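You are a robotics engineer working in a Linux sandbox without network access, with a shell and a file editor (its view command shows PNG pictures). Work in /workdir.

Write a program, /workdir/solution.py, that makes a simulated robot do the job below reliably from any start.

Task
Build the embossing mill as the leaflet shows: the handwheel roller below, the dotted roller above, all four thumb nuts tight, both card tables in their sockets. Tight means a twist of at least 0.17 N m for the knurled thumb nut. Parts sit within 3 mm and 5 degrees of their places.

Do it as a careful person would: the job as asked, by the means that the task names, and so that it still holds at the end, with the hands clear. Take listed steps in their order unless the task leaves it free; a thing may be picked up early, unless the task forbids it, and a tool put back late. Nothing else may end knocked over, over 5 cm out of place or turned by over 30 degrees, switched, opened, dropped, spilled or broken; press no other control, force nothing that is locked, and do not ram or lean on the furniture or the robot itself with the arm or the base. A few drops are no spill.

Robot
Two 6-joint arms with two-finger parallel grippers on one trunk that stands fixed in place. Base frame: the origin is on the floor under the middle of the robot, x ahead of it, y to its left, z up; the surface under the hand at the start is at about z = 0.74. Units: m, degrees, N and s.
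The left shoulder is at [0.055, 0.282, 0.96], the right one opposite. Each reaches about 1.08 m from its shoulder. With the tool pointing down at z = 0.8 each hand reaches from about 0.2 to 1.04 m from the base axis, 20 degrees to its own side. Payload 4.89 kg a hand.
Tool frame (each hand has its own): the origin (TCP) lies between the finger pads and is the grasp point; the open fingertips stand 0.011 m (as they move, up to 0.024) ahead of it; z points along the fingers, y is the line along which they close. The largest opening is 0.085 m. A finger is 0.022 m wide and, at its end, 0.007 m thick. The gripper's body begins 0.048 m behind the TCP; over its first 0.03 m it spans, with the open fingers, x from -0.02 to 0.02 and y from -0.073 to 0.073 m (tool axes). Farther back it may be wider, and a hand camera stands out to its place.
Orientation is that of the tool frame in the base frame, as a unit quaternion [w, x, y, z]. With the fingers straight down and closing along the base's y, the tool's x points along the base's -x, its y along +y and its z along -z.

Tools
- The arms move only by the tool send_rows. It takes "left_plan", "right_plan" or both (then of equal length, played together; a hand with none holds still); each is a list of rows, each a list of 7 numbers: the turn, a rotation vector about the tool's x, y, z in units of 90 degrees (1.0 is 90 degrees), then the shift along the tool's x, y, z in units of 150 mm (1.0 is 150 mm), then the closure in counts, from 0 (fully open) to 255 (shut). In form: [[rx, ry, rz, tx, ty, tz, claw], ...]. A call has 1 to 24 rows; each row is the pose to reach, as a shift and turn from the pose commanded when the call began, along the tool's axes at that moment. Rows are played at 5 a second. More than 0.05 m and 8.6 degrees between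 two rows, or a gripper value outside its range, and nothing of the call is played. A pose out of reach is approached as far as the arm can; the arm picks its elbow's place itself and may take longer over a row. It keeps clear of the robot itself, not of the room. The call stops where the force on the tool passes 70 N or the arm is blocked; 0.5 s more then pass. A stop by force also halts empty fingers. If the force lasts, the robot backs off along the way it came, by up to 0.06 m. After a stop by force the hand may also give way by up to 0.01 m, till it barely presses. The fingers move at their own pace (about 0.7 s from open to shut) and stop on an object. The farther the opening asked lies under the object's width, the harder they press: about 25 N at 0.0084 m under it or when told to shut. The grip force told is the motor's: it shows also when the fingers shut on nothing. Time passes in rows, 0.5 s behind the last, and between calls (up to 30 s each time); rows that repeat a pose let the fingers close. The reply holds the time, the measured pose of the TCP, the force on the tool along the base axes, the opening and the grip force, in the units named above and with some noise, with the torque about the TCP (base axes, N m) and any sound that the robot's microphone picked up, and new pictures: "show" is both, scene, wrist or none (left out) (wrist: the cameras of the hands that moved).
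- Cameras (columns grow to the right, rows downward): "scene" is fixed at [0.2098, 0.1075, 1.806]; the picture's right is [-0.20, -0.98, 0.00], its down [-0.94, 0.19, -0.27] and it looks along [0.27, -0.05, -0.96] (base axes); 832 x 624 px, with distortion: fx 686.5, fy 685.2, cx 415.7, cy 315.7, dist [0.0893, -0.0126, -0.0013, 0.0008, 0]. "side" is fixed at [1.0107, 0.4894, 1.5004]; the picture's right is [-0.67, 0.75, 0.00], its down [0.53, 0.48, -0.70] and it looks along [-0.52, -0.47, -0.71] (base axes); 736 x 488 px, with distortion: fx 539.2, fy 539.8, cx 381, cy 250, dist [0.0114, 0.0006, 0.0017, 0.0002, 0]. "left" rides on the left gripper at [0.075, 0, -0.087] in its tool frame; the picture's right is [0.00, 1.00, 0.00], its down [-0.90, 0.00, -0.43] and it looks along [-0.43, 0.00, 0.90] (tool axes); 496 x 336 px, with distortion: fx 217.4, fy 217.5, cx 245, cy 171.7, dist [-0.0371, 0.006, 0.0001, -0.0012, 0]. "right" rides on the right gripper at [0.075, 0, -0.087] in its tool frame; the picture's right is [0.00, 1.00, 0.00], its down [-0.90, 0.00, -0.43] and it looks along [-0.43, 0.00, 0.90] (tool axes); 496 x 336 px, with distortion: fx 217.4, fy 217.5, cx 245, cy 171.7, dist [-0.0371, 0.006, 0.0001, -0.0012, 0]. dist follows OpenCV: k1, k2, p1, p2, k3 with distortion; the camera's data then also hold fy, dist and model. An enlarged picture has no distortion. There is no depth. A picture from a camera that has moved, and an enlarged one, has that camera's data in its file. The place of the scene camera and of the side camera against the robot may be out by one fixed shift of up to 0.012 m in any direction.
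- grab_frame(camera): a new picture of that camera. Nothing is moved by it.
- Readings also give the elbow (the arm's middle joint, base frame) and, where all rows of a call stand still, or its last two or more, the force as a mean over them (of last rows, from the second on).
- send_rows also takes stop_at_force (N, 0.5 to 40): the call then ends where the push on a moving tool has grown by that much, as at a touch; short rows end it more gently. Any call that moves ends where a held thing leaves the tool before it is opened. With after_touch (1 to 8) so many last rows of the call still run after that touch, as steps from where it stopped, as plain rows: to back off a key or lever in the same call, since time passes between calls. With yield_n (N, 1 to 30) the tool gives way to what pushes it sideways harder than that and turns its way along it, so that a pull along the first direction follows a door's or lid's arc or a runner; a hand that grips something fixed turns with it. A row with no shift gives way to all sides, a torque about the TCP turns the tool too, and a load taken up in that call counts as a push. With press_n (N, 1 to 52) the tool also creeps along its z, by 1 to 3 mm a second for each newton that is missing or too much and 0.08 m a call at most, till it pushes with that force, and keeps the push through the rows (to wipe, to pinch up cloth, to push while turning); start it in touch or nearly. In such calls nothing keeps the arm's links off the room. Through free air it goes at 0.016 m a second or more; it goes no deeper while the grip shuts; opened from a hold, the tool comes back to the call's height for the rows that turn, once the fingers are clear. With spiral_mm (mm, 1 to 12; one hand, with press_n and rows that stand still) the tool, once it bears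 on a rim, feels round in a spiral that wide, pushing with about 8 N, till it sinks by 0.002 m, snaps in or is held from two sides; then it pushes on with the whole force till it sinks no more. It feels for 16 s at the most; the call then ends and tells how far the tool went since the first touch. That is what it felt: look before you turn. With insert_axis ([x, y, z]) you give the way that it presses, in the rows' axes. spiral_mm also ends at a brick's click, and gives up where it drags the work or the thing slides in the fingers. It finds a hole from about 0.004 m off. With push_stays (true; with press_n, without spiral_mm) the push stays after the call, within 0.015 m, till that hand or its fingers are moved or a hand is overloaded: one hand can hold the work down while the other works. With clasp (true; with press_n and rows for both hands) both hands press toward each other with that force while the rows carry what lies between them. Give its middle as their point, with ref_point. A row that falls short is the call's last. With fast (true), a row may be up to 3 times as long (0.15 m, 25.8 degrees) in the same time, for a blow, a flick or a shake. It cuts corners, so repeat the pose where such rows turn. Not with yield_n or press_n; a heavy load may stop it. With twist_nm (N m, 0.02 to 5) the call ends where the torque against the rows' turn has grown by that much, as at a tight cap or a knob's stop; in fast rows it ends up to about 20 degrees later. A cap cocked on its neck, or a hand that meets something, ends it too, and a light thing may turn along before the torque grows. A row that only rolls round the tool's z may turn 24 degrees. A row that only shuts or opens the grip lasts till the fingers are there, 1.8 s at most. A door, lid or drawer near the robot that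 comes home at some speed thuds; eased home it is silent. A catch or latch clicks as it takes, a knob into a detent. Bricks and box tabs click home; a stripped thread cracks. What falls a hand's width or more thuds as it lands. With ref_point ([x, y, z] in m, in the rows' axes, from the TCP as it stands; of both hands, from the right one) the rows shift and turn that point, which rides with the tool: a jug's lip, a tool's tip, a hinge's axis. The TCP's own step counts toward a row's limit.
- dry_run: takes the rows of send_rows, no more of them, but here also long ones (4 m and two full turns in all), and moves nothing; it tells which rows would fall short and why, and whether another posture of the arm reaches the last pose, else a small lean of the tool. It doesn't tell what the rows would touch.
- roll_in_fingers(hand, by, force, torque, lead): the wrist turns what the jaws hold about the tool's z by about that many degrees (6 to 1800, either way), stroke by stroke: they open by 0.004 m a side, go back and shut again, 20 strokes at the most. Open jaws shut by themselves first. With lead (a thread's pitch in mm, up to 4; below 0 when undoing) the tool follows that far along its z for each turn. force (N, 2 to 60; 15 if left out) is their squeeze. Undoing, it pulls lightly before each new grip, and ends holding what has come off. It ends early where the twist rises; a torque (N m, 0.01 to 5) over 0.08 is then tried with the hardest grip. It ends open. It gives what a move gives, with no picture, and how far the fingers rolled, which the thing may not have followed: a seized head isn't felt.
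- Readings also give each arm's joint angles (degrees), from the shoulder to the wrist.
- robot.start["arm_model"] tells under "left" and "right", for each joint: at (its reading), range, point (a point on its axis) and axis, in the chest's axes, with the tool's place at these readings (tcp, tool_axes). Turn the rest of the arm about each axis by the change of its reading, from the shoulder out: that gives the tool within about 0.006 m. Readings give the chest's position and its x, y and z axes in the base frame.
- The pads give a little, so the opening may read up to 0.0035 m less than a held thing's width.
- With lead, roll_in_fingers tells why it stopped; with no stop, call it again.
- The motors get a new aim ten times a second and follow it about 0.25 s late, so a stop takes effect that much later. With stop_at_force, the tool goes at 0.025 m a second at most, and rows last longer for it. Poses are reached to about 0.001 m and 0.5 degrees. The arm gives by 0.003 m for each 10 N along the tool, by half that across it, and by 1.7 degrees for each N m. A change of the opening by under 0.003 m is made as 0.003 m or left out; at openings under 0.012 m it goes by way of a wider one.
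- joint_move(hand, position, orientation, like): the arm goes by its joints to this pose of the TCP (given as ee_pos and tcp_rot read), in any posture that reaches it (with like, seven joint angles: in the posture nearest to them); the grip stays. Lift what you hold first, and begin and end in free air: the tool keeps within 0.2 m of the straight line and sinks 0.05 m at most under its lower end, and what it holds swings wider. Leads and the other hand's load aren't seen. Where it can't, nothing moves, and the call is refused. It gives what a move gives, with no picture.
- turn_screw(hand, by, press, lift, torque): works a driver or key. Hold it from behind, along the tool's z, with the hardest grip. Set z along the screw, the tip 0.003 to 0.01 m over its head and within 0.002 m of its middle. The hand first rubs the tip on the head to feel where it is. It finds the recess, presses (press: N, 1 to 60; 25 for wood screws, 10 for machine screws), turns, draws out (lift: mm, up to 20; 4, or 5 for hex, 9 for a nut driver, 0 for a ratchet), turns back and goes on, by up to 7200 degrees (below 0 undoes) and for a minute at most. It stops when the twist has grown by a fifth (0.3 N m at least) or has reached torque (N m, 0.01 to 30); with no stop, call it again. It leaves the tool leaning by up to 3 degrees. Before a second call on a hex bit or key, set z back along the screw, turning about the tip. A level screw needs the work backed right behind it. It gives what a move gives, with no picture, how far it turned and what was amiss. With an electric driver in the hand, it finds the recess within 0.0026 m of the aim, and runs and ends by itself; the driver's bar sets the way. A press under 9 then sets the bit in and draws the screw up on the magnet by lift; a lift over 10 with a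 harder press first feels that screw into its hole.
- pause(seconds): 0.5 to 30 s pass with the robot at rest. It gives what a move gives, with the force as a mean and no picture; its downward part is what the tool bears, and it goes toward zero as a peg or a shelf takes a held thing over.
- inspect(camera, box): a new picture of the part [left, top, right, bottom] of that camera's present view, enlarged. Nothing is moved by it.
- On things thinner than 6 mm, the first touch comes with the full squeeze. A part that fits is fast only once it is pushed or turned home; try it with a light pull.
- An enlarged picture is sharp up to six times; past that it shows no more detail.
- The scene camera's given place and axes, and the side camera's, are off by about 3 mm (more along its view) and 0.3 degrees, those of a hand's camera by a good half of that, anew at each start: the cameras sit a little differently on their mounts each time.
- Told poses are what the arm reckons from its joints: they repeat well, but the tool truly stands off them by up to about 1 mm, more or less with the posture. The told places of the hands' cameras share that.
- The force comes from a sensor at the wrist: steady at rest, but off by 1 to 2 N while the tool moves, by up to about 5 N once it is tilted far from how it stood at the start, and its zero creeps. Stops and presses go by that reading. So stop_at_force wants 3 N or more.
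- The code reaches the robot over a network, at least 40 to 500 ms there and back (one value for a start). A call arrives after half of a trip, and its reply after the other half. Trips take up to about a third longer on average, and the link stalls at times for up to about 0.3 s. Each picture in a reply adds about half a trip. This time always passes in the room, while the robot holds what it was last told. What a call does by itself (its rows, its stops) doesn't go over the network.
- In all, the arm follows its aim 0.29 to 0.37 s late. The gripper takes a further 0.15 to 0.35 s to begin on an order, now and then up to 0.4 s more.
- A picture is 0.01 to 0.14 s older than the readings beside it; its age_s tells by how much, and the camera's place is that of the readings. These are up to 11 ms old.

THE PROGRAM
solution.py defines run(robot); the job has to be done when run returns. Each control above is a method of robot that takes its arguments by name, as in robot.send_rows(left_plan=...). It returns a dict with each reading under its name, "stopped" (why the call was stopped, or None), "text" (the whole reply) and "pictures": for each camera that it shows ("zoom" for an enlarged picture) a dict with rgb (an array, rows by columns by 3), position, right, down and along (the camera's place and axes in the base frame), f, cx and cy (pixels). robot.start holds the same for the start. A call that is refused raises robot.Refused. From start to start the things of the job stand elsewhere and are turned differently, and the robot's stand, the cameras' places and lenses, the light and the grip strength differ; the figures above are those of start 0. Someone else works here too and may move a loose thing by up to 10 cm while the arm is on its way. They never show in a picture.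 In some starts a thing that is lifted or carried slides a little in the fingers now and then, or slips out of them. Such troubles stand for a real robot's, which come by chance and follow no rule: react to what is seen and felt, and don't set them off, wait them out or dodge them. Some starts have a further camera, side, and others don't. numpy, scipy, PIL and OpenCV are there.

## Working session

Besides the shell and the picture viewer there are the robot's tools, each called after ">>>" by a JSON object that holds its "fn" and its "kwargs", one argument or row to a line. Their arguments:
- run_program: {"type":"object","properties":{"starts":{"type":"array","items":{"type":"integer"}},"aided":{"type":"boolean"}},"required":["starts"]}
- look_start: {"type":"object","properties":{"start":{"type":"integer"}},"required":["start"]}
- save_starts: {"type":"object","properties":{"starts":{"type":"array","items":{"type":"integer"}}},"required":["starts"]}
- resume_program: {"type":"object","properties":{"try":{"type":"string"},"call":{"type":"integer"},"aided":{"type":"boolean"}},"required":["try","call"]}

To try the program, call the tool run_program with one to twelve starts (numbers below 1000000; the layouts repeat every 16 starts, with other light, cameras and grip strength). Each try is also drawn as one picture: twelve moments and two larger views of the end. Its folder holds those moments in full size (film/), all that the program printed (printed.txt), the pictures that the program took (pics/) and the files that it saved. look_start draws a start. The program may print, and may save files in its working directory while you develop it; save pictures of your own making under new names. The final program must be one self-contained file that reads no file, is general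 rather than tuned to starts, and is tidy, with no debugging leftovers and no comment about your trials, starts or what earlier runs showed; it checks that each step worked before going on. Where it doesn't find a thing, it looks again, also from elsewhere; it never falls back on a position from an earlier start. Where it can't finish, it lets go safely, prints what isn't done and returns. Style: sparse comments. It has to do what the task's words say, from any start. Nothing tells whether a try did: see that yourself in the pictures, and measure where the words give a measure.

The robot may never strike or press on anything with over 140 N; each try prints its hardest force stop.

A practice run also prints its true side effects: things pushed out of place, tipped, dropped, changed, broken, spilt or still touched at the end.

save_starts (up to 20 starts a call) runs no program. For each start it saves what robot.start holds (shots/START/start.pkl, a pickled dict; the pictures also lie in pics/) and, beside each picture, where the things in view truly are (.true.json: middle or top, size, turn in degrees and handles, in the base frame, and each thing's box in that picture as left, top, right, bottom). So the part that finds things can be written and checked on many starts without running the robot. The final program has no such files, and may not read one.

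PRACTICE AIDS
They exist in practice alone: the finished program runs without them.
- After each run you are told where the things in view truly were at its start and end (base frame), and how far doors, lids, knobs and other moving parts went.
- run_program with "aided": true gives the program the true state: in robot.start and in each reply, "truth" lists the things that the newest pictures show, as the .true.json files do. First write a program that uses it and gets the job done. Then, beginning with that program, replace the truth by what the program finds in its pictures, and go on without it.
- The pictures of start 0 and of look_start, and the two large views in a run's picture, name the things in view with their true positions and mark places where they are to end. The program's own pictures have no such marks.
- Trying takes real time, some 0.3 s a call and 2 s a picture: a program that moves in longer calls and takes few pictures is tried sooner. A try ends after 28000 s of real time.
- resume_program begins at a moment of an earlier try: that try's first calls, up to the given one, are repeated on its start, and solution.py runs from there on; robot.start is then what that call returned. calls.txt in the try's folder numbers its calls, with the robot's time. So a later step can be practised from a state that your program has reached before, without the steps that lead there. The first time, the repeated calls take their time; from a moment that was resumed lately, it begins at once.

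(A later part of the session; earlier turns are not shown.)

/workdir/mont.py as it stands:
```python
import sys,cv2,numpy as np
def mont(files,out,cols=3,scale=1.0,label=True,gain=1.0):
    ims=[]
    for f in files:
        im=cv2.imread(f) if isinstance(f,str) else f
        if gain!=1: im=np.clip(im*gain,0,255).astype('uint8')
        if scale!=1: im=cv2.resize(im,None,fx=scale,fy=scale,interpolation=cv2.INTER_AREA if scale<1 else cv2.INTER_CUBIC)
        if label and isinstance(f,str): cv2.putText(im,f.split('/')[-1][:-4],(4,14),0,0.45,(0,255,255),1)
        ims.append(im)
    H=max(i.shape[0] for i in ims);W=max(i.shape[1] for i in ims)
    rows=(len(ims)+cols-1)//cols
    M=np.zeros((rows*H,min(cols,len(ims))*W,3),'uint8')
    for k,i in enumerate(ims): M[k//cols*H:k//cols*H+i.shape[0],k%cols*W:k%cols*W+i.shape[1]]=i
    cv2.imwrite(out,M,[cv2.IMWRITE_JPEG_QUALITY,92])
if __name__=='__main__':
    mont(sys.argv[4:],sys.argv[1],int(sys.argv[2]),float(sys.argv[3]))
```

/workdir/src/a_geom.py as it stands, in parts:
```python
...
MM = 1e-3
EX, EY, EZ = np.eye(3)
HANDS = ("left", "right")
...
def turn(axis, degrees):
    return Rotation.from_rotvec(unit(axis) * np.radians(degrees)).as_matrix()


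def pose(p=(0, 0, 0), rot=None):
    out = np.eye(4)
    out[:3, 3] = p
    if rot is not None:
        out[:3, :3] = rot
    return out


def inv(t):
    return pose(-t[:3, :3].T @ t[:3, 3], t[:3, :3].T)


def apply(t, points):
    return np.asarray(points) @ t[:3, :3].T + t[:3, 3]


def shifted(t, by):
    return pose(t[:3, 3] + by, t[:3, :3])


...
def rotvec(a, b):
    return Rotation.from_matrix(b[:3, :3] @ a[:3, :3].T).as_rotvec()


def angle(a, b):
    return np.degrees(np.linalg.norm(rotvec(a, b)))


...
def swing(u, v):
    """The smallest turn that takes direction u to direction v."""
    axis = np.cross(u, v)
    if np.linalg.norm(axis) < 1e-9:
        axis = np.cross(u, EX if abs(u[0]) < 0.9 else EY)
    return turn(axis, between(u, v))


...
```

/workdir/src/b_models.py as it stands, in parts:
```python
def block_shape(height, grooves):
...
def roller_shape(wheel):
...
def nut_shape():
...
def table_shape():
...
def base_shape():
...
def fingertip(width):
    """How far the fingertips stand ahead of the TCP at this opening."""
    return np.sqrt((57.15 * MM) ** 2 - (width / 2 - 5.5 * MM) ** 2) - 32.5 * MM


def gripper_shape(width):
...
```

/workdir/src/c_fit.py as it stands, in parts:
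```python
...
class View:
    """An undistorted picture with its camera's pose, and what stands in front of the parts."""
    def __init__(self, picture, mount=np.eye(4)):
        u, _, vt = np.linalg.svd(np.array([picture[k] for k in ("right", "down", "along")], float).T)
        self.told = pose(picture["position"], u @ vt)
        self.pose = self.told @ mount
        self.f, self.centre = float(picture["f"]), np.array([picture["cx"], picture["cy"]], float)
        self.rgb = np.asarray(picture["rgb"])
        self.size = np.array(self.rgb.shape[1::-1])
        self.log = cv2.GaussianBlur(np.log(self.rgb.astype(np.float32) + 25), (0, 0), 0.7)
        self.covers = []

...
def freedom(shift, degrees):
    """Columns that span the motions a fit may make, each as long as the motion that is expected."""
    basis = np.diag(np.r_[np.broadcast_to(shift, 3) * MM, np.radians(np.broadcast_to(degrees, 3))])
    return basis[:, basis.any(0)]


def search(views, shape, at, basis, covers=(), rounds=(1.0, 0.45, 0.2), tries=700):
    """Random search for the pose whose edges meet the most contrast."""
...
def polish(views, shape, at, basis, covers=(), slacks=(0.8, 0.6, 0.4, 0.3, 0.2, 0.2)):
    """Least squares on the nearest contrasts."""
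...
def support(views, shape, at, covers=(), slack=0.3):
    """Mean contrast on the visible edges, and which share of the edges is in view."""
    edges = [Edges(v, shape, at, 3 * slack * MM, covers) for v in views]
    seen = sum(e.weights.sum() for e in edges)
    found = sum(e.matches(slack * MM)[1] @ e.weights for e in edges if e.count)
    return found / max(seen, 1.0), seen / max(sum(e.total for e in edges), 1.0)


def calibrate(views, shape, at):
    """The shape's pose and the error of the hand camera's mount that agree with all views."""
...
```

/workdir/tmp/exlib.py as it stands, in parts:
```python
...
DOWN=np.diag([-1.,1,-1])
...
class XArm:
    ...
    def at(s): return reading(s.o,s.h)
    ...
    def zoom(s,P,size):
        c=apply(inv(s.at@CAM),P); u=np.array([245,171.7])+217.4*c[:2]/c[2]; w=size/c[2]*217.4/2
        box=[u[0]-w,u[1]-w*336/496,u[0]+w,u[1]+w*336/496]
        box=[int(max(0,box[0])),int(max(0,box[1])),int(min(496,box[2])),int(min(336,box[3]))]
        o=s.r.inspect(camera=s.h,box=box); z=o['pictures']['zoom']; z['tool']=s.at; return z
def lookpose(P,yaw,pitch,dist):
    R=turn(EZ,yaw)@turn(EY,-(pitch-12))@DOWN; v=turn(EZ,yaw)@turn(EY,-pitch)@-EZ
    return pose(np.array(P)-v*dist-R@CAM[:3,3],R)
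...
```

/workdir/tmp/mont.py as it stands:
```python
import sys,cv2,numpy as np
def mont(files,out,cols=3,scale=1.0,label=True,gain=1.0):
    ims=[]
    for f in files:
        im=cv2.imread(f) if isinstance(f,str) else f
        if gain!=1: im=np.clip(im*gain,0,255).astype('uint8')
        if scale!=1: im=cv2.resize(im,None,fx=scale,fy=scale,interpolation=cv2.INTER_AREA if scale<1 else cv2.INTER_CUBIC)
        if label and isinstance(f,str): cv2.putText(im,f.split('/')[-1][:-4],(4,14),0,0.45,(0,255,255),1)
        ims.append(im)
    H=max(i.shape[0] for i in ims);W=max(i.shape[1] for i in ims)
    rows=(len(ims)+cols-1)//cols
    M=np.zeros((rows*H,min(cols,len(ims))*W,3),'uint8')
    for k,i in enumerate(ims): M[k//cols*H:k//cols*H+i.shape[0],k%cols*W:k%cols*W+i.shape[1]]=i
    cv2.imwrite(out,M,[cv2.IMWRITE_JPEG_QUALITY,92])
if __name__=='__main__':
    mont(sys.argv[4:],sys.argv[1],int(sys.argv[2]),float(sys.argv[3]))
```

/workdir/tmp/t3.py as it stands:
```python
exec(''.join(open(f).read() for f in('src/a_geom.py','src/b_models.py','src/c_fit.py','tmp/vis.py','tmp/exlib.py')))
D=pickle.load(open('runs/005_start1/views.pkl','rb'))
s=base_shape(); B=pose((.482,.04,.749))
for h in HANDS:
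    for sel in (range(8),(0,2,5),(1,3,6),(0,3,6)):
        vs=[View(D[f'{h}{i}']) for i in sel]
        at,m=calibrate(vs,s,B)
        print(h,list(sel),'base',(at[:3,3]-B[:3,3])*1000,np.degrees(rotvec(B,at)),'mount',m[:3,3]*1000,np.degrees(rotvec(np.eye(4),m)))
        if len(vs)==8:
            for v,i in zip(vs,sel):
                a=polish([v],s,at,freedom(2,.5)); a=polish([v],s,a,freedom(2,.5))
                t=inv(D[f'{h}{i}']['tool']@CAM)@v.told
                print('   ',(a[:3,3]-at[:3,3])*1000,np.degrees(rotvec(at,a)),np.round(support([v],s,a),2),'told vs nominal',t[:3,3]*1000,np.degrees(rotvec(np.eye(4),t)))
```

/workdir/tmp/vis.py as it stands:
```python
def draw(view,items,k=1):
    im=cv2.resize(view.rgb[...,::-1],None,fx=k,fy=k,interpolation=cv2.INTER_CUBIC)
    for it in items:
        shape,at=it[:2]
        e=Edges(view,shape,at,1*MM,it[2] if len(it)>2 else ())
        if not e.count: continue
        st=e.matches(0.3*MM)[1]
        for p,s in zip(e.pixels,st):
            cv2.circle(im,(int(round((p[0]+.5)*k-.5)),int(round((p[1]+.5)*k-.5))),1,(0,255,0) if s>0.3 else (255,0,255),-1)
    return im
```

```bash
cd /workdir; sed -i 's/np.array(\[picture\["cx"\], picture\["cy"\]\], float)/np.array([picture["cx"], picture["cy"]]) - 0.5/' src/c_fit.py; python3 tmp/t3.py | grep -v told; cat > tmp/ex4.py <<'EOF'
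def run(robot):
    A={h:XArm(robot,h) for h in HANDS}; out={}
    try: go(robot,A,out)
    finally: pickle.dump(out,open('views.pkl','wb'))
def go(robot,A,out):
    truth=robot.start['truth']; 
    if isinstance(truth,dict): truth=sum([list(v) if not isinstance(v,dict) else v['things'] for v in truth.values()],[])
    T={}
    for t in truth: T[(t['name'],tuple(t['centre']))]=t
    T=list(T.values())
    base=base_shape(); B0=pose(np.array([t for t in T if t['name']=='mill base'][0]['centre'])-[0,0,.047])
    park={'left':pose((0.42,0.5,1.0),DOWN),'right':pose((0.42,-0.42,1.0),DOWN)}
    A['right'].go(park['right']); B={}; M={}
    for h,a in A.items():
        vs=[]
        for yaw,pitch in [(-60,25),(0,35),(60,25)]:
            a.go(lookpose(B0[:3,3]+[0,0,.036],yaw,pitch,.27),hold=1); vs.append(View(a.zoom(B0[:3,3]+[0,0,.036],.25)))
        B[h],M[h]=calibrate(vs,base,B0); a.go(park[h])
    SH={'lower bearing block':block_shape(20,(1,)),'spacer block':block_shape(26,(-1,1)),'bearing cap':block_shape(16,(-1,)),'handwheel roller':roller_shape(True),'dotted roller':roller_shape(False),'knurled thumb nut':nut_shape(),'card table':table_shape()}
    steps=[('lower bearing block',(0,70,28)),('lower bearing block',(0,-70,28)),('handwheel roller',(0,0,38)),('spacer block',(0,70,51)),('spacer block',(0,-70,51)),('dotted roller',(0,0,64)),('bearing cap',(0,70,72)),('bearing cap',(0,-70,72)),
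       ('knurled thumb nut',(-28,70,86.5)),('knurled thumb nut',(28,70,86.5)),('knurled thumb nut',(-28,-70,86.5)),('knurled thumb nut',(28,-70,86.5)),('card table',(-42,0,41.5)),('card table',(42,0,41.5))]
    built=[]; prev=None
    cl=lambda w:int(np.clip(round(255*(1-w/.085)),0,255))
    def rep(tag,a):
        o=a.o; print('  ',tag,'pos',(a.at[:3,3]-B[a.h][:3,3])*1000,'F',o[a.h+'_force'],'T',o[a.h+'_ft_torque'],'w',o[a.h+'_width'],'g',o[a.h+'_finger_force'],[l for l in o['text'].split('\n') if not l.startswith(('left','right','chest','clock'))])
    for n,(name,slot) in enumerate(steps):
        c=sorted([t for t in T if t['name']==name],key=lambda t:-t['centre'][1])[0]; T.remove(c)
        h='left' if c['centre'][1]>0.03 else 'right'; a=A[h]; s=SH[name]
        if prev and prev!=h: A[prev].go(park[prev])
        prev=h; print(n,name,h)
        P=pose(c['centre'],turn(EZ,c['yaw']+90))
        if name=='handwheel roller': P=P@pose((0,.016,0))
        S=pose(np.array(slot)*MM)
        if 'block' in name or 'cap' in name:
            hh=s.boxes[0][1][2]; w=.078; op=.085; G=pose((0,0,fingertip(w)-hh+.003),turn(EZ,90)@DOWN); flips=(0,180)
            if n in(1,4): w=.02; op=.034; G=pose((0,0,fingertip(w)-hh+(.003 if n==1 else .015)),DOWN)
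        elif 'roller' in name: w=.026; op=.042; G=pose((0,0,fingertip(w)-.008),turn(EZ,90)@DOWN); flips=(0,180)
        elif 'nut' in name: w=.022; op=.036; G=pose((0,0,fingertip(w)-.0035),DOWN); P=pose(P[:3,3]); flips=(0,)
        else: w=.004; op=.016; G=pose((np.sign(slot[0])*.014,.054,fingertip(w)+.011),DOWN); flips=(0,180)
        if 'roller' not in name: P=min([P@pose(rot=turn(EZ,f)) for f in flips],key=lambda p:angle(p@G,pose(rot=DOWN)))
        pre=shifted(P@G,(0,0,.06)); hi=shifted(P@G,(0,0,.12))@pose((-.06,0,0))
        a.go(shifted(a.aim,(0,0,max(0,.9-a.aim[2,3]))),hi,claw=0,hold=1); size=s.size*3.2
        z1=a.zoom(P[:3,3],size); a.go(pre,hold=1); z2=a.zoom(P[:3,3],size); out[f'{n}a']=z1; out[f'{n}b']=z2
        vs=[View(z,M[h]) for z in(z1,z2)]; cov=[(gripper_shape(.085),a.at,MM)]
        vs[1].covers=cov
        fr=freedom(2,(0,0,0 if 'nut' in name else 2))
        Pf=polish(vs,s,search(vs,s,P,fr),fr); print('   fit',(Pf[:3,3]-P[:3,3])*1000,np.degrees(rotvec(P,Pf)),np.round(support(vs,s,Pf),2)); P=Pf
        a.go(shifted(P@G,(0,0,.05)),claw=cl(op),hold=1); a.go(P@G,step=.02,hold=1); rep('down',a)
        a.go(claw=255,hold=4); rep('shut',a); grip=inv(a.at)@P
        a.go(shifted(a.aim,(0,0,.13)),step=.03,hold=2); rep('lifted',a)
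        goal=B[h]@S
        rise={'l':86+4-10,'s':86+4-30,'b':86+4-54,'h':25,'d':25,'k':18,'c':40}[name[0]]*MM
        rise={'l':80,'s':60,'b':34,'h':30,'d':30,'k':18,'c':40}[name[0]]*MM
        hov=shifted(goal,(0,0,rise))@inv(grip)
        a.go(shifted(hov,(0,0,max(0,a.aim[2,3]-hov[2,3]))),hov,hold=3); rep('hover',a)
        z1=a.zoom((a.at@grip)[:3,3],size*(1 if s.size>.02 else 1.5)); z2=a.zoom(B[h][:3,3]+[0,0,.04],.24); out[f'{n}c']=z1; out[f'{n}d']=z2
        z1['w']=a.o[h+'_width']; z1['grip']=grip; z1['mount']=M[h]; z2['base']=B[h]
        v1,v2=View(z1,M[h]),View(z2,M[h]); cov=[(gripper_shape(a.o[h+'_width']),a.at,.5*MM)]
        H0=a.at@grip; fr=freedom(1,1 if 'nut' not in name else (1,1,0))
        H=polish([v1],s,search([v1],s,H0,fr,cov),fr,cov); print('   in hand',(H[:3,3]-H0[:3,3])*1000,np.degrees(rotvec(H0,H)),np.round(support([v1],s,H,cov),2))
        cov2=cov+[(s,H,MM)]+[(sh,B[h]@ss,.5*MM) for sh,ss in built]
        Bf=polish([v2],base,B[h],freedom(1,0),cov2); print('   base',(Bf[:3,3]-B[h][:3,3])*1000,np.round(support([v2],base,Bf,cov2),2))
        goal=Bf@S; hov=shifted(goal,(0,0,rise))
        if 'roller' in name: hov[:3,:3]=swing(H[:3,1],goal[:3,1])@H[:3,:3]
        if 'nut' in name: hov[:3,:3]=swing(H[:3,2],goal[:3,2])@H[:3,:3]
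        a.go(hov@inv(H)@a.aim,hold=1)
        d=rise if 'nut' not in name else .011
        a.go(shifted(a.aim,(0,0,-d-.003)),step=.005,stop_at_force=8); rep('placed',a); print('    part z',((a.at@inv(z1['tool'])@H)[2,3]-goal[2,3])*1000)
        if 'nut' in name:
            for k in range(4):
                a.o=robot.roll_in_fingers(hand=h,by=1800,force=15,torque=0.25,lead=1.0); a.aim=a.at; rep('roll',a)
                if a.o['stopped']: break
        a.go(claw=cl(op),hold=3); a.go(shifted(a.aim,(0,0,.1)),hold=1)
        out[f'{n}e']=a.zoom(B[h][:3,3]+[0,0,.04],.24); built.append((s,S))
    A[prev].go(park[prev])
EOF
cat src/a_geom.py src/b_models.py src/c_fit.py tmp/exlib.py tmp/ex4.py > solution.py
```

```text
left [0, 1, 2, 3, 4, 5, 6, 7] base [-0.53 -0.51  0.  ] [-0.04 -0.06  0.1 ] mount [-0.72  0.76  0.95] [-0.05  0.06  0.01]
left [0, 2, 5] base [-0.56 -0.47  0.39] [-0.02 -0.02  0.08] mount [-0.45  0.93  0.74] [-0.07  0.02  0.01]
left [1, 3, 6] base [-0.49 -0.5   0.4 ] [-0.03 -0.04  0.04] mount [-0.6   0.66  0.57] [-0.1   0.02  0.03]
left [0, 3, 6] base [-0.55 -0.55  0.7 ] [-0.03 -0.05  0.07] mount [-0.58  0.9   0.5 ] [-0.08  0.03  0.03]
right [0, 1, 2, 3, 4, 5, 6, 7] base [ 0.87 -0.02  0.16] [-0.03 -0.07  0.03] mount [ 0.14 -0.56  2.14] [-0.03  0.05  0.05]
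right [0, 2, 5] base [ 0.91 -0.01  1.57] [-0.02 -0.02  0.06] mount [0.2  0.13 1.18] [-0.04  0.06  0.04]
right [1, 3, 6] base [0.67 0.05 2.09] [-0.03 -0.04  0.04] mount [0.07 0.54 0.73] [-0.08  0.05  0.05]
right [0, 3, 6] base [ 0.97 -0.12  1.74] [-0.02 -0.06  0.05] mount [0.22 0.2  0.97] [-0.04  0.06  0.04]
```

>>> {"fn": "run_program", "kwargs": {
  "starts": [15],
  "aided": true
}}

```text
start 15: the program ran to its end; ended at 1039 s after 260 calls; force stops 0; side effects: none; picture: runs/006_start15/film.png
truly, at the start (base frame, m): lower bearing block middle [0.523, 0.242, 0.759], turned 69.0 degrees; lower bearing block middle [0.676, -0.339, 0.759], turned 0.0 degrees; spacer block middle [0.428, 0.272, 0.762], turned 90.0 degrees; spacer block middle [0.552, -0.105, 0.762], turned -90.0 degrees; bearing cap middle [0.374, 0.139, 0.757], turned 26.0 degrees; bearing cap middle [0.468, -0.28, 0.757], turned 119.0 degrees; handwheel roller middle [0.437, -0.091, 0.775], turned -90.0 degrees; dotted roller middle [0.437, 0.155, 0.775], turned -90.0 degrees; card table middle [0.624, 0.416, 0.772], turned 125.0 degrees; card table middle [0.557, -0.282, 0.772], turned -79.0 degrees; knurled thumb nut middle [0.602, 0.237, 0.755], turned -144.0 degrees; knurled thumb nut middle [0.619, 0.302, 0.755], turned 12.0 degrees; knurled thumb nut middle [0.505, -0.193, 0.755], turned 58.0 degrees; knurled thumb nut middle [0.422, -0.219, 0.755], turned -177.0 degrees; mill base middle [0.582, 0.04, 0.796], turned -90.0 degrees; grey work board middle [0.522, 0.04, 0.759], turned -90.0 degrees
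truly, at the end (base frame, m): lower bearing block middle [0.582, 0.111, 0.776], turned 90.0 degrees; lower bearing block middle [0.582, -0.03, 0.776], turned -90.0 degrees; spacer block middle [0.582, 0.11, 0.8], turned 90.0 degrees; spacer block middle [0.582, -0.03, 0.8], turned -90.0 degrees; bearing cap middle [0.582, 0.11, 0.821], turned 90.0 degrees; bearing cap middle [0.582, -0.03, 0.821], turned -90.0 degrees; handwheel roller middle [0.582, 0.023, 0.786], turned -90.0 degrees; dotted roller middle [0.582, 0.04, 0.812], turned -90.0 degrees; card table middle [0.543, 0.041, 0.81], turned 91.0 degrees; card table middle [0.624, 0.04, 0.79], turned -90.0 degrees; knurled thumb nut middle [0.61, 0.11, 0.835], turned -152.0 degrees; knurled thumb nut middle [0.554, 0.11, 0.835], turned 1.0 degrees; knurled thumb nut middle [0.526, 0.027, 0.783], turned -157.0 degrees; knurled thumb nut middle [0.61, -0.03, 0.835], turned 172.0 degrees
e row's line, as far along as the tool got
   placed pos [ 27.71 -68.86 114.29] F [-0.2, 0.4, 0.8] T [-0.07, -0.02, 0.03] w 0.022 g 26.0 ["stopped in row 3 (right hand): the force on the tool changed by as much as was asked; the commanded pose now lies on the row's line, as far along as the tool got"]
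    part z 6.700700041965879
   roll pos [ 28.01 -68.46 111.29] F [0.4, 0.7, 0.3] T [-0.1, 0.07, 0.02] w 0.0337 g 0.2 ['fingers rolled: 1030.0', 'strokes: 7']
   roll pos [ 28.31 -68.36 108.59] F [0.5, -0.2, -0.1] T [0.03, 0.1, 0.02] w 0.0323 g 0.1 ['fingers rolled: 900.0', 'strokes: 6']
   roll pos [ 27.91 -69.06 107.39] F [0.2, 0.1, -0.1] T [-0.02, 0.04, 0.03] w 0.0328 g 0.1 ['fingers rolled: 462.0', 'strokes: 8', 'stopped: the twist at the wrist rose to the torque asked for']
12 card table left
   fit [-0.02 -0.32 -2.48] [0.   0.   0.35] [0.5  0.89]
   down pos [ -1.5  410.87  57.49] F [0.6, 0.5, -0.7] T [-0.06, 0.05, 0.02] w 0.0161 g 0.0 []
   shut pos [ -1.5  410.77  57.69] F [1.0, 0.4, -0.1] T [-0.12, 0.04, 0.02] w 0.0053 g 23.9 []
   lifted pos [ -1.3  411.27 186.59] F [-0.6, 1.3, -1.3] T [-0.14, -0.07, 0.01] w 0.0048 g 23.9 []
   hover pos [-56.7   53.87 117.79] F [-0.3, 0.7, -0.8] T [-0.06, -0.06, 0.03] w 0.0048 g 23.9 []
   in hand [ 0.68  0.23 -0.67] [-0.71  1.41  0.24] [0.67 0.66]
   base [ 0.11  0.46 -0.13] [0.53 0.19]
STOP stopped in row 7 (left hand): the force on the tool changed by as much as was asked; the commanded pose now lies on the row's line, as far along as the tool got
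   placed pos [-57.    53.87  96.89] F [1.3, 1.4, 1.0] T [-0.1, 0.03, 0.06] w 0.0053 g 24.0 ["stopped in row 7 (left hand): the force on the tool changed by as much as was asked; the commanded pose now lies on the row's line, as far along as the tool got"]
    part z 19.84025302259962
13 card table right
   fit [-0.17 -0.93 -1.93] [ 0.    0.   -0.22] [0.54 0.9 ]
   down pos [ -20.19 -267.16   59.59] F [0.1, 0.5, 0.8] T [-0.05, 0.04, 0.04] w 0.0156 g 0.0 []
   shut pos [ -20.19 -267.16   59.59] F [-0.1, 0.4, 0.5] T [-0.04, 0.02, 0.03] w 0.0053 g 24.3 []
   lifted pos [ -20.79 -266.66  189.89] F [-0.7, 0.0, -1.5] T [0.02, -0.08, 0.01] w 0.0048 g 23.7 []
   hover pos [ 57.11  53.24 118.29] F [0.1, 0.7, -0.9] T [-0.06, 0.01, 0.03] w 0.0048 g 24.0 []
   in hand [ 0.84 -1.71 -0.36] [-0.32  0.52 -0.05] [0.57 0.83]
   base [-0.22  0.18  0.23] [0.62 0.13]
   placed pos [56.51 54.74 76.89] F [0.3, 1.0, 2.3] T [-0.15, 0.17, -0.01] w 0.0053 g 23.7 []
    part z -1.649540680693784
```

```bash
cd /workdir; sed -e 's/\["stopped in row.*/[STOP]/' -e '/^STOP/d' runs/006_start15/printed.txt | head -112 | grep -v "  down\|  lifted" | cut -c1-210
```

```text
0 lower bearing block left
   fit [-0.78 -0.   -1.29] [0.   0.   0.32] [0.8  0.89]
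   shut pos [-59.5  201.07  17.09] F [0.0, 0.5, -0.3] T [-0.1, -0.04, 0.0] w 0.0781 g 26.2 []
   hover pos [  0.1   69.07 114.09] F [-0.3, 0.4, -2.7] T [-0.04, -0.05, 0.02] w 0.0781 g 25.2 []
   in hand [ 0.2  -0.33 -2.54] [ 0.47 -0.03 -0.1 ] [0.87 0.75]
   base [-0.34 -0.25 -0.53] [0.69 0.58]
   placed pos [-0.5  69.77 52.89] F [0.0, 0.7, -2.7] T [-0.11, -0.04, 0.0] w 0.0781 g 26.0 [STOP]
    part z 16.28326457111107
1 lower bearing block right
   fit [ 0.11 -0.88 -1.81] [0.   0.   0.41] [0.74 0.86]
   shut pos [  93.61 -379.76   27.99] F [-2.0, -0.1, 1.0] T [0.0, -0.24, 0.02] w 0.02 g 26.0 []
   hover pos [ -0.59 -70.06 124.99] F [-0.3, 0.1, -2.5] T [-0.02, -0.05, 0.01] w 0.02 g 25.5 []
   in hand [ 1.35 -0.9  -0.25] [-0.12 -0.15 -0.02] [0.77 0.67]
   base [-0.74 -0.17  0.08] [0.58 0.64]
   placed pos [ -2.59 -68.96  45.59] F [-0.4, 1.1, -1.7] T [-0.16, -0.03, 0.01] w 0.02 g 25.8 [STOP]
    part z -0.26875586751695657
2 handwheel roller right
   fit [ 0.16 -0.92 -3.02] [0.   0.   0.21] [0.49 0.58]
   shut pos [-145.39 -114.96   41.79] F [-2.6, 0.3, -0.3] T [-0.08, 0.04, 0.02] w 0.026 g 25.7 []
   hover pos [ 0.51  0.04 84.19] F [-0.3, 0.8, -1.1] T [-0.07, -0.04, 0.01] w 0.026 g 25.7 []
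   in hand [-0.75  0.77  0.28] [ 0.61 -0.5   0.05] [0.56 0.44]
   base [-0.63  0.01 -0.1 ] [0.6  0.44]
   placed pos [-0.39 -0.96 62.19] F [-0.2, 0.4, -1.9] T [-0.01, -0.03, 0.01] w 0.0255 g 26.4 [STOP]
    part z 8.052462510509951
3 spacer block left
   fit [-0.67  0.09 -0.26] [0.   0.   0.05] [0.75 0.86]
   shut pos [-153.7   230.97   17.79] F [0.0, 0.3, -0.5] T [-0.04, -0.01, 0.0] w 0.0781 g 25.4 []
   hover pos [  2.5   69.77 113.79] F [-0.3, 0.8, -0.5] T [-0.11, -0.07, 0.03] w 0.0781 g 25.5 []
   in hand [ 0.9   0.82 -1.25] [-4.54 -0.38  0.35] [0.85 0.72]
   base [-0.2   0.01 -0.47] [0.73 0.55]
   placed pos [ 0.2  68.17 97.89] F [-1.0, 0.2, 0.6] T [-0.03, -0.12, 0.01] w 0.0781 g 25.4 [STOP]
    part z 42.97546274221686
4 spacer block right
   fit [-0.25 -1.2  -1.58] [0.   0.   0.15] [0.71 0.81]
   shut pos [ -30.09 -145.46   40.49] F [-0.1, 0.5, 0.6] T [-0.09, 0.0, 0.01] w 0.02 g 25.4 []
   hover pos [  0.81 -70.46 138.09] F [0.1, -0.1, 0.3] T [0.0, 0.02, 0.02] w 0.02 g 25.5 []
   in hand [-0.46 -0.94  0.45] [0.05 0.16 0.13] [0.78 0.7 ]
   base [-0.64  0.06 -0.11] [0.59 0.6 ]
   placed pos [  0.61 -69.06  77.89] F [0.1, 0.8, 1.1] T [-0.13, 0.05, 0.0] w 0.02 g 25.6 [STOP]
    part z 0.6403631563941525
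5 dotted roller left
   fit [-0.53  0.53 -2.55] [0.   0.   0.01] [0.68 0.79]
   shut pos [-145.4   116.07   40.19] F [-3.0, -0.4, 0.1] T [-0.07, -0.01, 0.02] w 0.0255 g 25.9 []
   hover pos [  0.3    1.97 107.79] F [-0.8, 1.2, -3.9] T [-0.15, -0.13, 0.02] w 0.0255 g 25.9 []
   in hand [-0.32 -0.1   3.97] [-0.02 -0.23  0.34] [0.78 0.45]
   base [-0.54 -0.24  0.13] [0.63 0.49]
   placed pos [-0.5   0.77 77.19] F [-1.2, 0.3, -2.6] T [-0.09, -0.12, 0.09] w 0.0255 g 25.8 [STOP]
    part z 2.0928080294218
6 bearing cap left
   fit [-0.86  0.38 -0.77] [0.   0.   0.42] [0.77 0.9 ]
   shut pos [-208.6    98.17   18.59] F [0.0, 0.9, -0.8] T [-0.12, -0.05, 0.02] w 0.0781 g 25.8 []
   hover pos [  0.6   69.37 115.59] F [-1.0, 1.4, -1.1] T [-0.19, -0.15, 0.02] w 0.0781 g 25.5 []
   in hand [ 0.72  0.3  -0.05] [-0.21 -0.06  0.16] [0.83 0.77]
   base [-0.46 -0.21 -0.51] [0.69 0.52]
   placed pos [-0.1  69.37 81.99] F [-1.1, 0.4, 0.1] T [-0.04, -0.19, 0.02] w 0.0781 g 25.5 [STOP]
    part z 0.871290383163581
7 bearing cap right
   fit [-0.33 -0.84 -2.05] [0.   0.   0.08] [0.7 0.9]
   shut pos [-116.19 -318.46   16.39] F [0.6, 0.9, 0.5] T [-0.12, 0.09, 0.01] w 0.0781 g 25.6 []
   hover pos [ -1.59 -70.86 114.09] F [0.2, 1.1, 0.5] T [-0.16, 0.02, 0.01] w 0.0781 g 25.5 []
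   in hand [ 0.72 -2.44  0.94] [ 0.08 -0.84 -0.21] [0.7  0.76]
   base [-0.54 -0.25 -0.  ] [0.69 0.1 ]
   placed pos [  0.41 -70.26  95.89] F [-0.4, 0.6, 1.3] T [-0.07, -0.05, 0.03] w 0.0781 g 25.6 [STOP]
    part z 16.68180171184963
8 knurled thumb nut left
   fit [-1.17 -0.06 -0.57] [0. 0. 0.] [0.67 0.8 ]
   shut pos [ 35.9  260.97  26.79] F [-0.4, 0.5, -0.7] T [-0.09, -0.08, 0.02] w 0.0216 g 25.7 []
   hover pos [-28.4   69.17 124.69] F [-0.2, 0.5, -0.8] T [-0.05, -0.04, 0.01] w 0.0211 g 26.0 []
   in hand [-0.17 -0.2   0.85] [ 1.02 -1.57 -0.01] [0.79 0.67]
   base [-0.18  0.2  -0.25] [0.59 0.38]
   placed pos [-28.3   70.17 112.19] F [0.8, -0.1, -0.8] T [0.0, 0.08, 0.04] w 0.0216 g 25.9 [STOP]
    part z 7.207630720875602
   roll pos [-27.7   69.97 108.09] F [-0.5, 1.4, -0.7] T [-0.19, -0.09, 0.03] w 0.0332 g 0.1 ['fingers rolled: 1070.0', 'strokes: 7']
   roll pos [-28.4   69.77 105.39] F [0.0, 0.9, -0.6] T [-0.11, -0.03, 0.02] w 0.0323 g 0.0 ['fingers rolled: 900.0', 'strokes: 6']
   roll pos [-28.2   69.67 105.29] F [-0.8, 0.3, -1.2] T [-0.05, -0.13, 0.03] w 0.0323 g 0.1 ['fingers rolled: 182.0', 'strokes: 5', 'stopped: the twist at the wrist rose to the torque asked for']
9 knurled thumb nut left
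   fit [-1.16  0.41 -0.97] [0. 0. 0.] [0.65 0.8 ]
   shut pos [ 19.   197.67  28.09] F [0.1, 1.0, -0.2] T [-0.12, 0.01, 0.03] w 0.0216 g 25.8 []
   hover pos [ 28.    70.87 126.29] F [-0.1, 0.3, -0.8] T [-0.04, -0.05, 0.04] w 0.0216 g 25.6 []
   in hand [-0.11  0.85  0.6 ] [ 2.04 -1.11  0.02] [0.73 0.69]
   base [-0.28 -0.2   0.07] [0.71 0.5 ]
   placed pos [ 28.1   70.27 113.49] F [-0.2, 0.4, -0.6] T [-0.06, -0.07, 0.0] w 0.0216 g 25.9 [STOP]
    part z 6.261149180069592
   roll pos [ 27.8   70.07 110.69] F [-0.1, 0.6, -0.8] T [-0.05, -0.05, 0.01] w 0.0323 g 0.1 ['fingers rolled: 1070.0', 'strokes: 7']
   roll pos [ 27.7   69.77 108.59] F [-0.1, 1.9, -0.7] T [-0.27, -0.06, 0.03] w 0.0323 g 0.2 ['fingers rolled: 900.0', 'strokes: 6']
   roll pos [ 27.8   69.77 108.09] F [0.0, 0.3, -0.6] T [-0.02, -0.01, 0.01] w 0.0328 g 0.0 ['fingers rolled: 203.0', 'strokes: 4', 'stopped: the twist at the wrist rose to the torque asked for']
10 knurled thumb nut right
   fit [-0.52 -1.01 -1.83] [0. 0. 0.] [0.56 0.82]
   shut pos [ -78.89 -231.66   27.29] F [-0.1, 0.5, 1.3] T [-0.04, -0.01, 0.02] w 0.022 g 26.1 []
   hover pos [-29.69 -67.96 125.99] F [0.3, 0.6, -0.5] T [-0.08, 0.06, 0.03] w 0.022 g 26.4 []
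```

```bash
cd /workdir; cat > tmp/t4.py <<'EOF'
import pickle,cv2
from mont import mont
D=pickle.load(open('runs/006_start15/views.pkl','rb'))
ims=[]
for k in ['0c','1c','2c','3c','4c','6c','8c','10c','10d','10e','12c','12e']:
    im=D[k]['rgb'][...,::-1].copy(); cv2.putText(im,k,(4,14),0,0.5,(0,255,255),1); ims.append(im)
mont(ims,'tmp/a.jpg',4,0.8)
EOF
python3 tmp/t4.py
```

```text
(no output)
```

View /workdir/tmp/a.jpg

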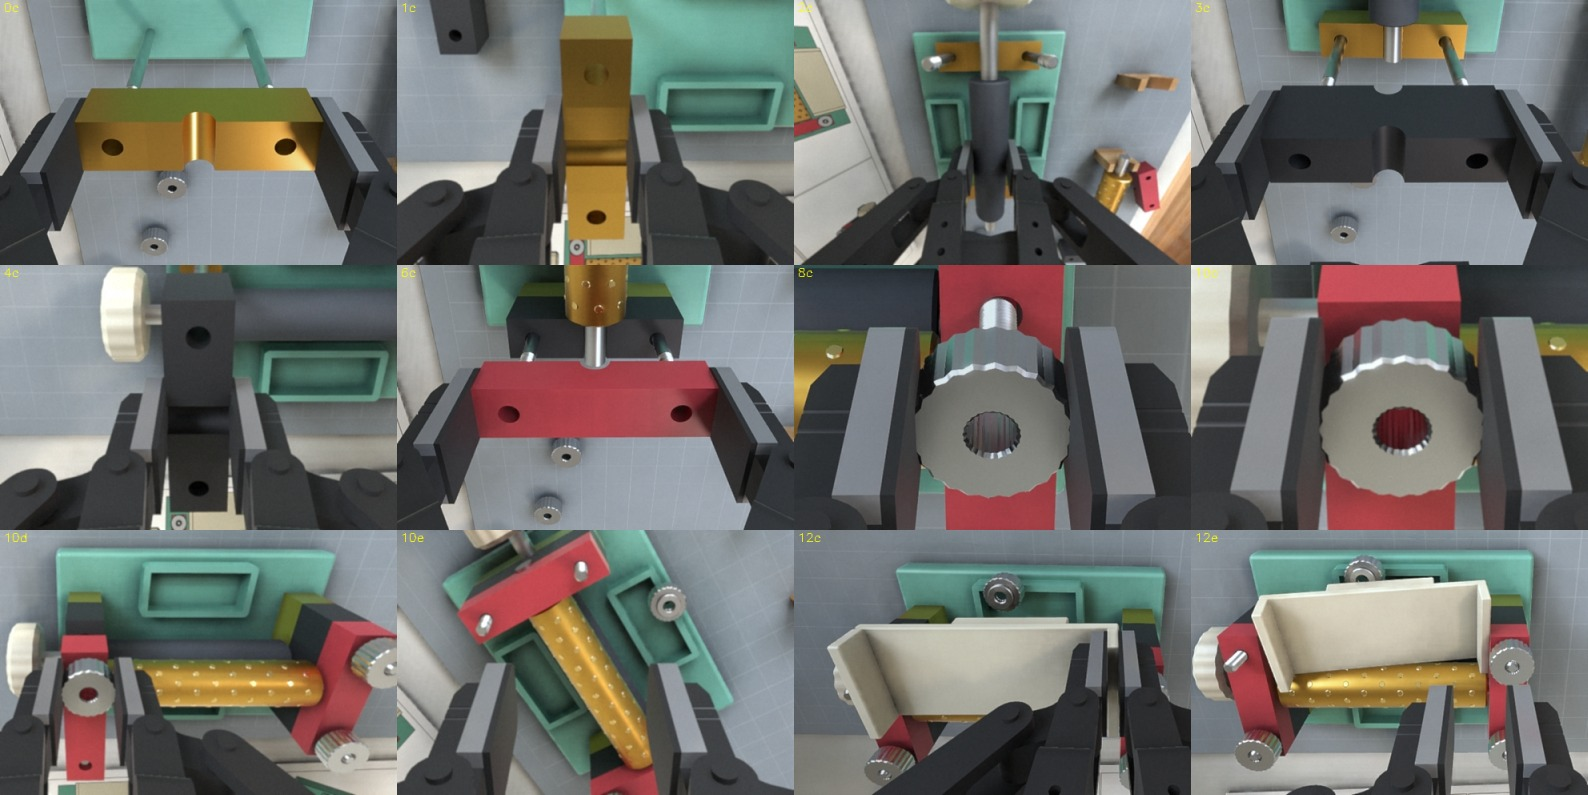

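```bash
cd /workdir; sed -e 's/\["stopped in row.*/[STOP]/' -e '/^STOP/d' runs/006_start15/printed.txt | sed -n '112,135p' | grep -v "  down\|  lifted" | cut -c1-250; ls -la --time-style=full-iso runs/006_start15 | cut -c24-; grep -n roll runs/006_start15/calls.txt | tr '\n' ';'
```

```text
   hover pos [-29.69 -67.96 125.99] F [0.3, 0.6, -0.5] T [-0.08, 0.06, 0.03] w 0.022 g 26.4 []
   in hand [-1.14  0.66  1.43] [ 2.72 -1.65  0.  ] [0.75 0.75]
   base [-0.49  0.17 -0.46] [0.51 0.34]
   placed pos [-28.49 -67.46 122.79] F [0.3, 0.5, 0.7] T [-0.02, 0.06, 0.01] w 0.022 g 25.5 [STOP]
    part z 17.40498022067005
   roll pos [-26.39 -67.76 120.29] F [-0.3, 0.1, 0.2] T [-0.01, -0.03, 0.02] w 0.0 g 21.0 ['fingers rolled: 300.0', 'strokes: 3', 'stopped: the grip shut on nothing']
11 knurled thumb nut right
   fit [-0.84 -1.09 -0.09] [0. 0. 0.] [0.56 0.81]
   shut pos [-161.09 -259.16   28.79] F [0.2, 0.3, 0.3] T [-0.05, 0.02, 0.01] w 0.022 g 25.6 []
   hover pos [ 28.21 -70.06 125.29] F [0.6, 0.9, -0.2] T [-0.15, 0.08, 0.03] w 0.022 g 25.7 []
   in hand [-0.45 -0.85 -0.99] [ 0.29 -1.77 -0.03] [0.73 0.76]
   base [-0.88  0.02 -0.5 ] [0.59 0.45]
   placed pos [ 27.71 -68.86 114.29] F [-0.2, 0.4, 0.8] T [-0.07, -0.02, 0.03] w 0.022 g 26.0 [STOP]
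    part z 6.700700041965879
   roll pos [ 28.01 -68.46 111.29] F [0.4, 0.7, 0.3] T [-0.1, 0.07, 0.02] w 0.0337 g 0.2 ['fingers rolled: 1030.0', 'strokes: 7']
   roll pos [ 28.31 -68.36 108.59] F [0.5, -0.2, -0.1] T [0.03, 0.1, 0.02] w 0.0323 g 0.1 ['fingers rolled: 900.0', 'strokes: 6']
   roll pos [ 27.91 -69.06 107.39] F [0.2, 0.1, -0.1] T [-0.02, 0.04, 0.03] w 0.0328 g 0.1 ['fingers rolled: 462.0', 'strokes: 8', 'stopped: the twist at the wrist rose to the torque asked for']
12 card table left
   fit [-0.02 -0.32 -2.48] [0.   0.   0.35] [0.5  0.89]
   shut pos [ -1.5  410.77  57.69] F [1.0, 0.4, -0.1] T [-0.12, 0.04, 0.02] w 0.0053 g 23.9 []

t     4096 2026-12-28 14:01:29.462484915 +0000 .
t     4096 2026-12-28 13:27:35.550410577 +0000 ..
t     5486 1970-01-01 00:00:00.000000000 +0000 calls.txt
t     4096 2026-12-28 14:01:29.278484908 +0000 film
t  1420059 1970-01-01 00:00:00.000000000 +0000 film.png
t     4096 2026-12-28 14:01:06.215668838 +0000 pics
t    15546 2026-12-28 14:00:57.497327947 +0000 printed.txt
t    27332 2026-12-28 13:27:35.558199202 +0000 solution.py
t 34517259 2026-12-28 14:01:08.238484139 +0000 views.pkl
164:164 380.7 s roll_in_fingers;165:165 444.7 s roll_in_fingers;166:166 486.9 s roll_in_fingers;183:183 577.9 s roll_in_fingers;184:184 639.5 s roll_in_fingers;185:185 674.0 s roll_in_fingers;203:203 738.0 s roll_in_fingers;220:220 829.5 s roll_in_fingers;221:221 891.1 s roll_in_fingers;222:222 962.1 s roll_in_fingers;
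```

```bash
cd /workdir; df -h . | tail -1
cat > tmp/ex5.py <<'EOF'
import time
def zoom_scene(robot,cam,lo,hi):
    P=np.array([[x,y,.755] for x in(lo[0],hi[0]) for y in(lo[1],hi[1])]); d=P-cam['position']; z=d@cam['along']
    u=np.c_[cam['cx']+cam['f']*(d@cam['right'])/z,cam['cy']+cam['f']*(d@cam['down'])/z]
    a,b=u.min(0),u.max(0); box=[int(max(0,a[0])),int(max(0,a[1])),int(min(832,b[0])),int(min(624,b[1]))]
    z=robot.inspect(camera='scene',box=box)['pictures']['zoom']; z['box']=box; return z
def run(robot):
    t0=time.time(); print('t0',t0)
    A={h:XArm(robot,h) for h in HANDS}; out={}
    park={'left':pose((0.30,0.62,1.05),turn(EZ,30)@DOWN),'right':pose((0.25,-0.55,1.05),turn(EZ,-20)@DOWN)}
    for h,a in A.items(): a.go(park[h]); print(a.o[h+'_joint angles'],a.o[h+'_elbow'])
    o=robot.grab_frame(camera='scene'); out['scene']=o['pictures']['scene']
    T={}
    for t in list(robot.start['truth'])+list(o['truth']): T[(t['name'],tuple(t['centre']))]=t
    T=list(T.values()); out['truth']=T
    b=np.array([t for t in T if t['name']=='mill base'][0]['centre'])
    for i in range(3):
        out[f's{i}']=zoom_scene(robot,out['scene'],(b[0]-.30,b[1]-.50+i*.3),(b[0]+.18,b[1]-.10+i*.3))
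    C=b+[0,0,-.011]
    for h,a in A.items():
        for i,(yaw,pitch,d) in enumerate([(-85,40,.25),(-85,0,.24),(0,45,.25),(85,40,.25),(85,0,.24)]):
            a.go(lookpose(C,yaw,pitch,d),hold=1); out[f'{h}{i}']=a.zoom(C,.25)
        a.go(lookpose(C,0,10,.24),hold=1); out[f'{h}5']=a.zoom(C,.25)
        for i,(c,size) in enumerate(((0,.13),(190,.06))):
            a.go(claw=c,hold=2); z=a.zoom(apply(a.at,(0.011,0,fingertip(.085*(1-c/255))-.019)),size); z['w']=a.o[h+'_width']; out[f'{h}pad{i}']=z
        a.go(claw=0)
        mine=[t for t in T if t['name'] not in('mill base','grey work board','embossing mill leaflet') and (t['centre'][1]>b[1])==(h=='left')]
        for t in sorted(mine,key=lambda t:abs(t['centre'][1]-b[1])):
            P=np.array(t['centre']); s=max(t['size']); d=.2 if s<.15 else .25
            for j,pitch in enumerate((-5,30)):
                a.go(lookpose(P,0 if P[0]<b[0]+.06 else (50 if h=='left' else -50),pitch,d),hold=1)
                z=a.zoom(P,s*1.5+.05); z['thing']=t; z['hand']=h; out[f'look{T.index(t)}_{j}']=z
        a.go(shifted(a.aim,(0,0,.08)),park[h])
    pickle.dump(out,open('views.pkl','wb')); print('t1',time.time(),time.time()-t0)
EOF
cat src/a_geom.py src/b_models.py tmp/exlib.py tmp/ex5.py > solution.py
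```

```text
/dev/vda        252G  1.6G   80G   2% /
```

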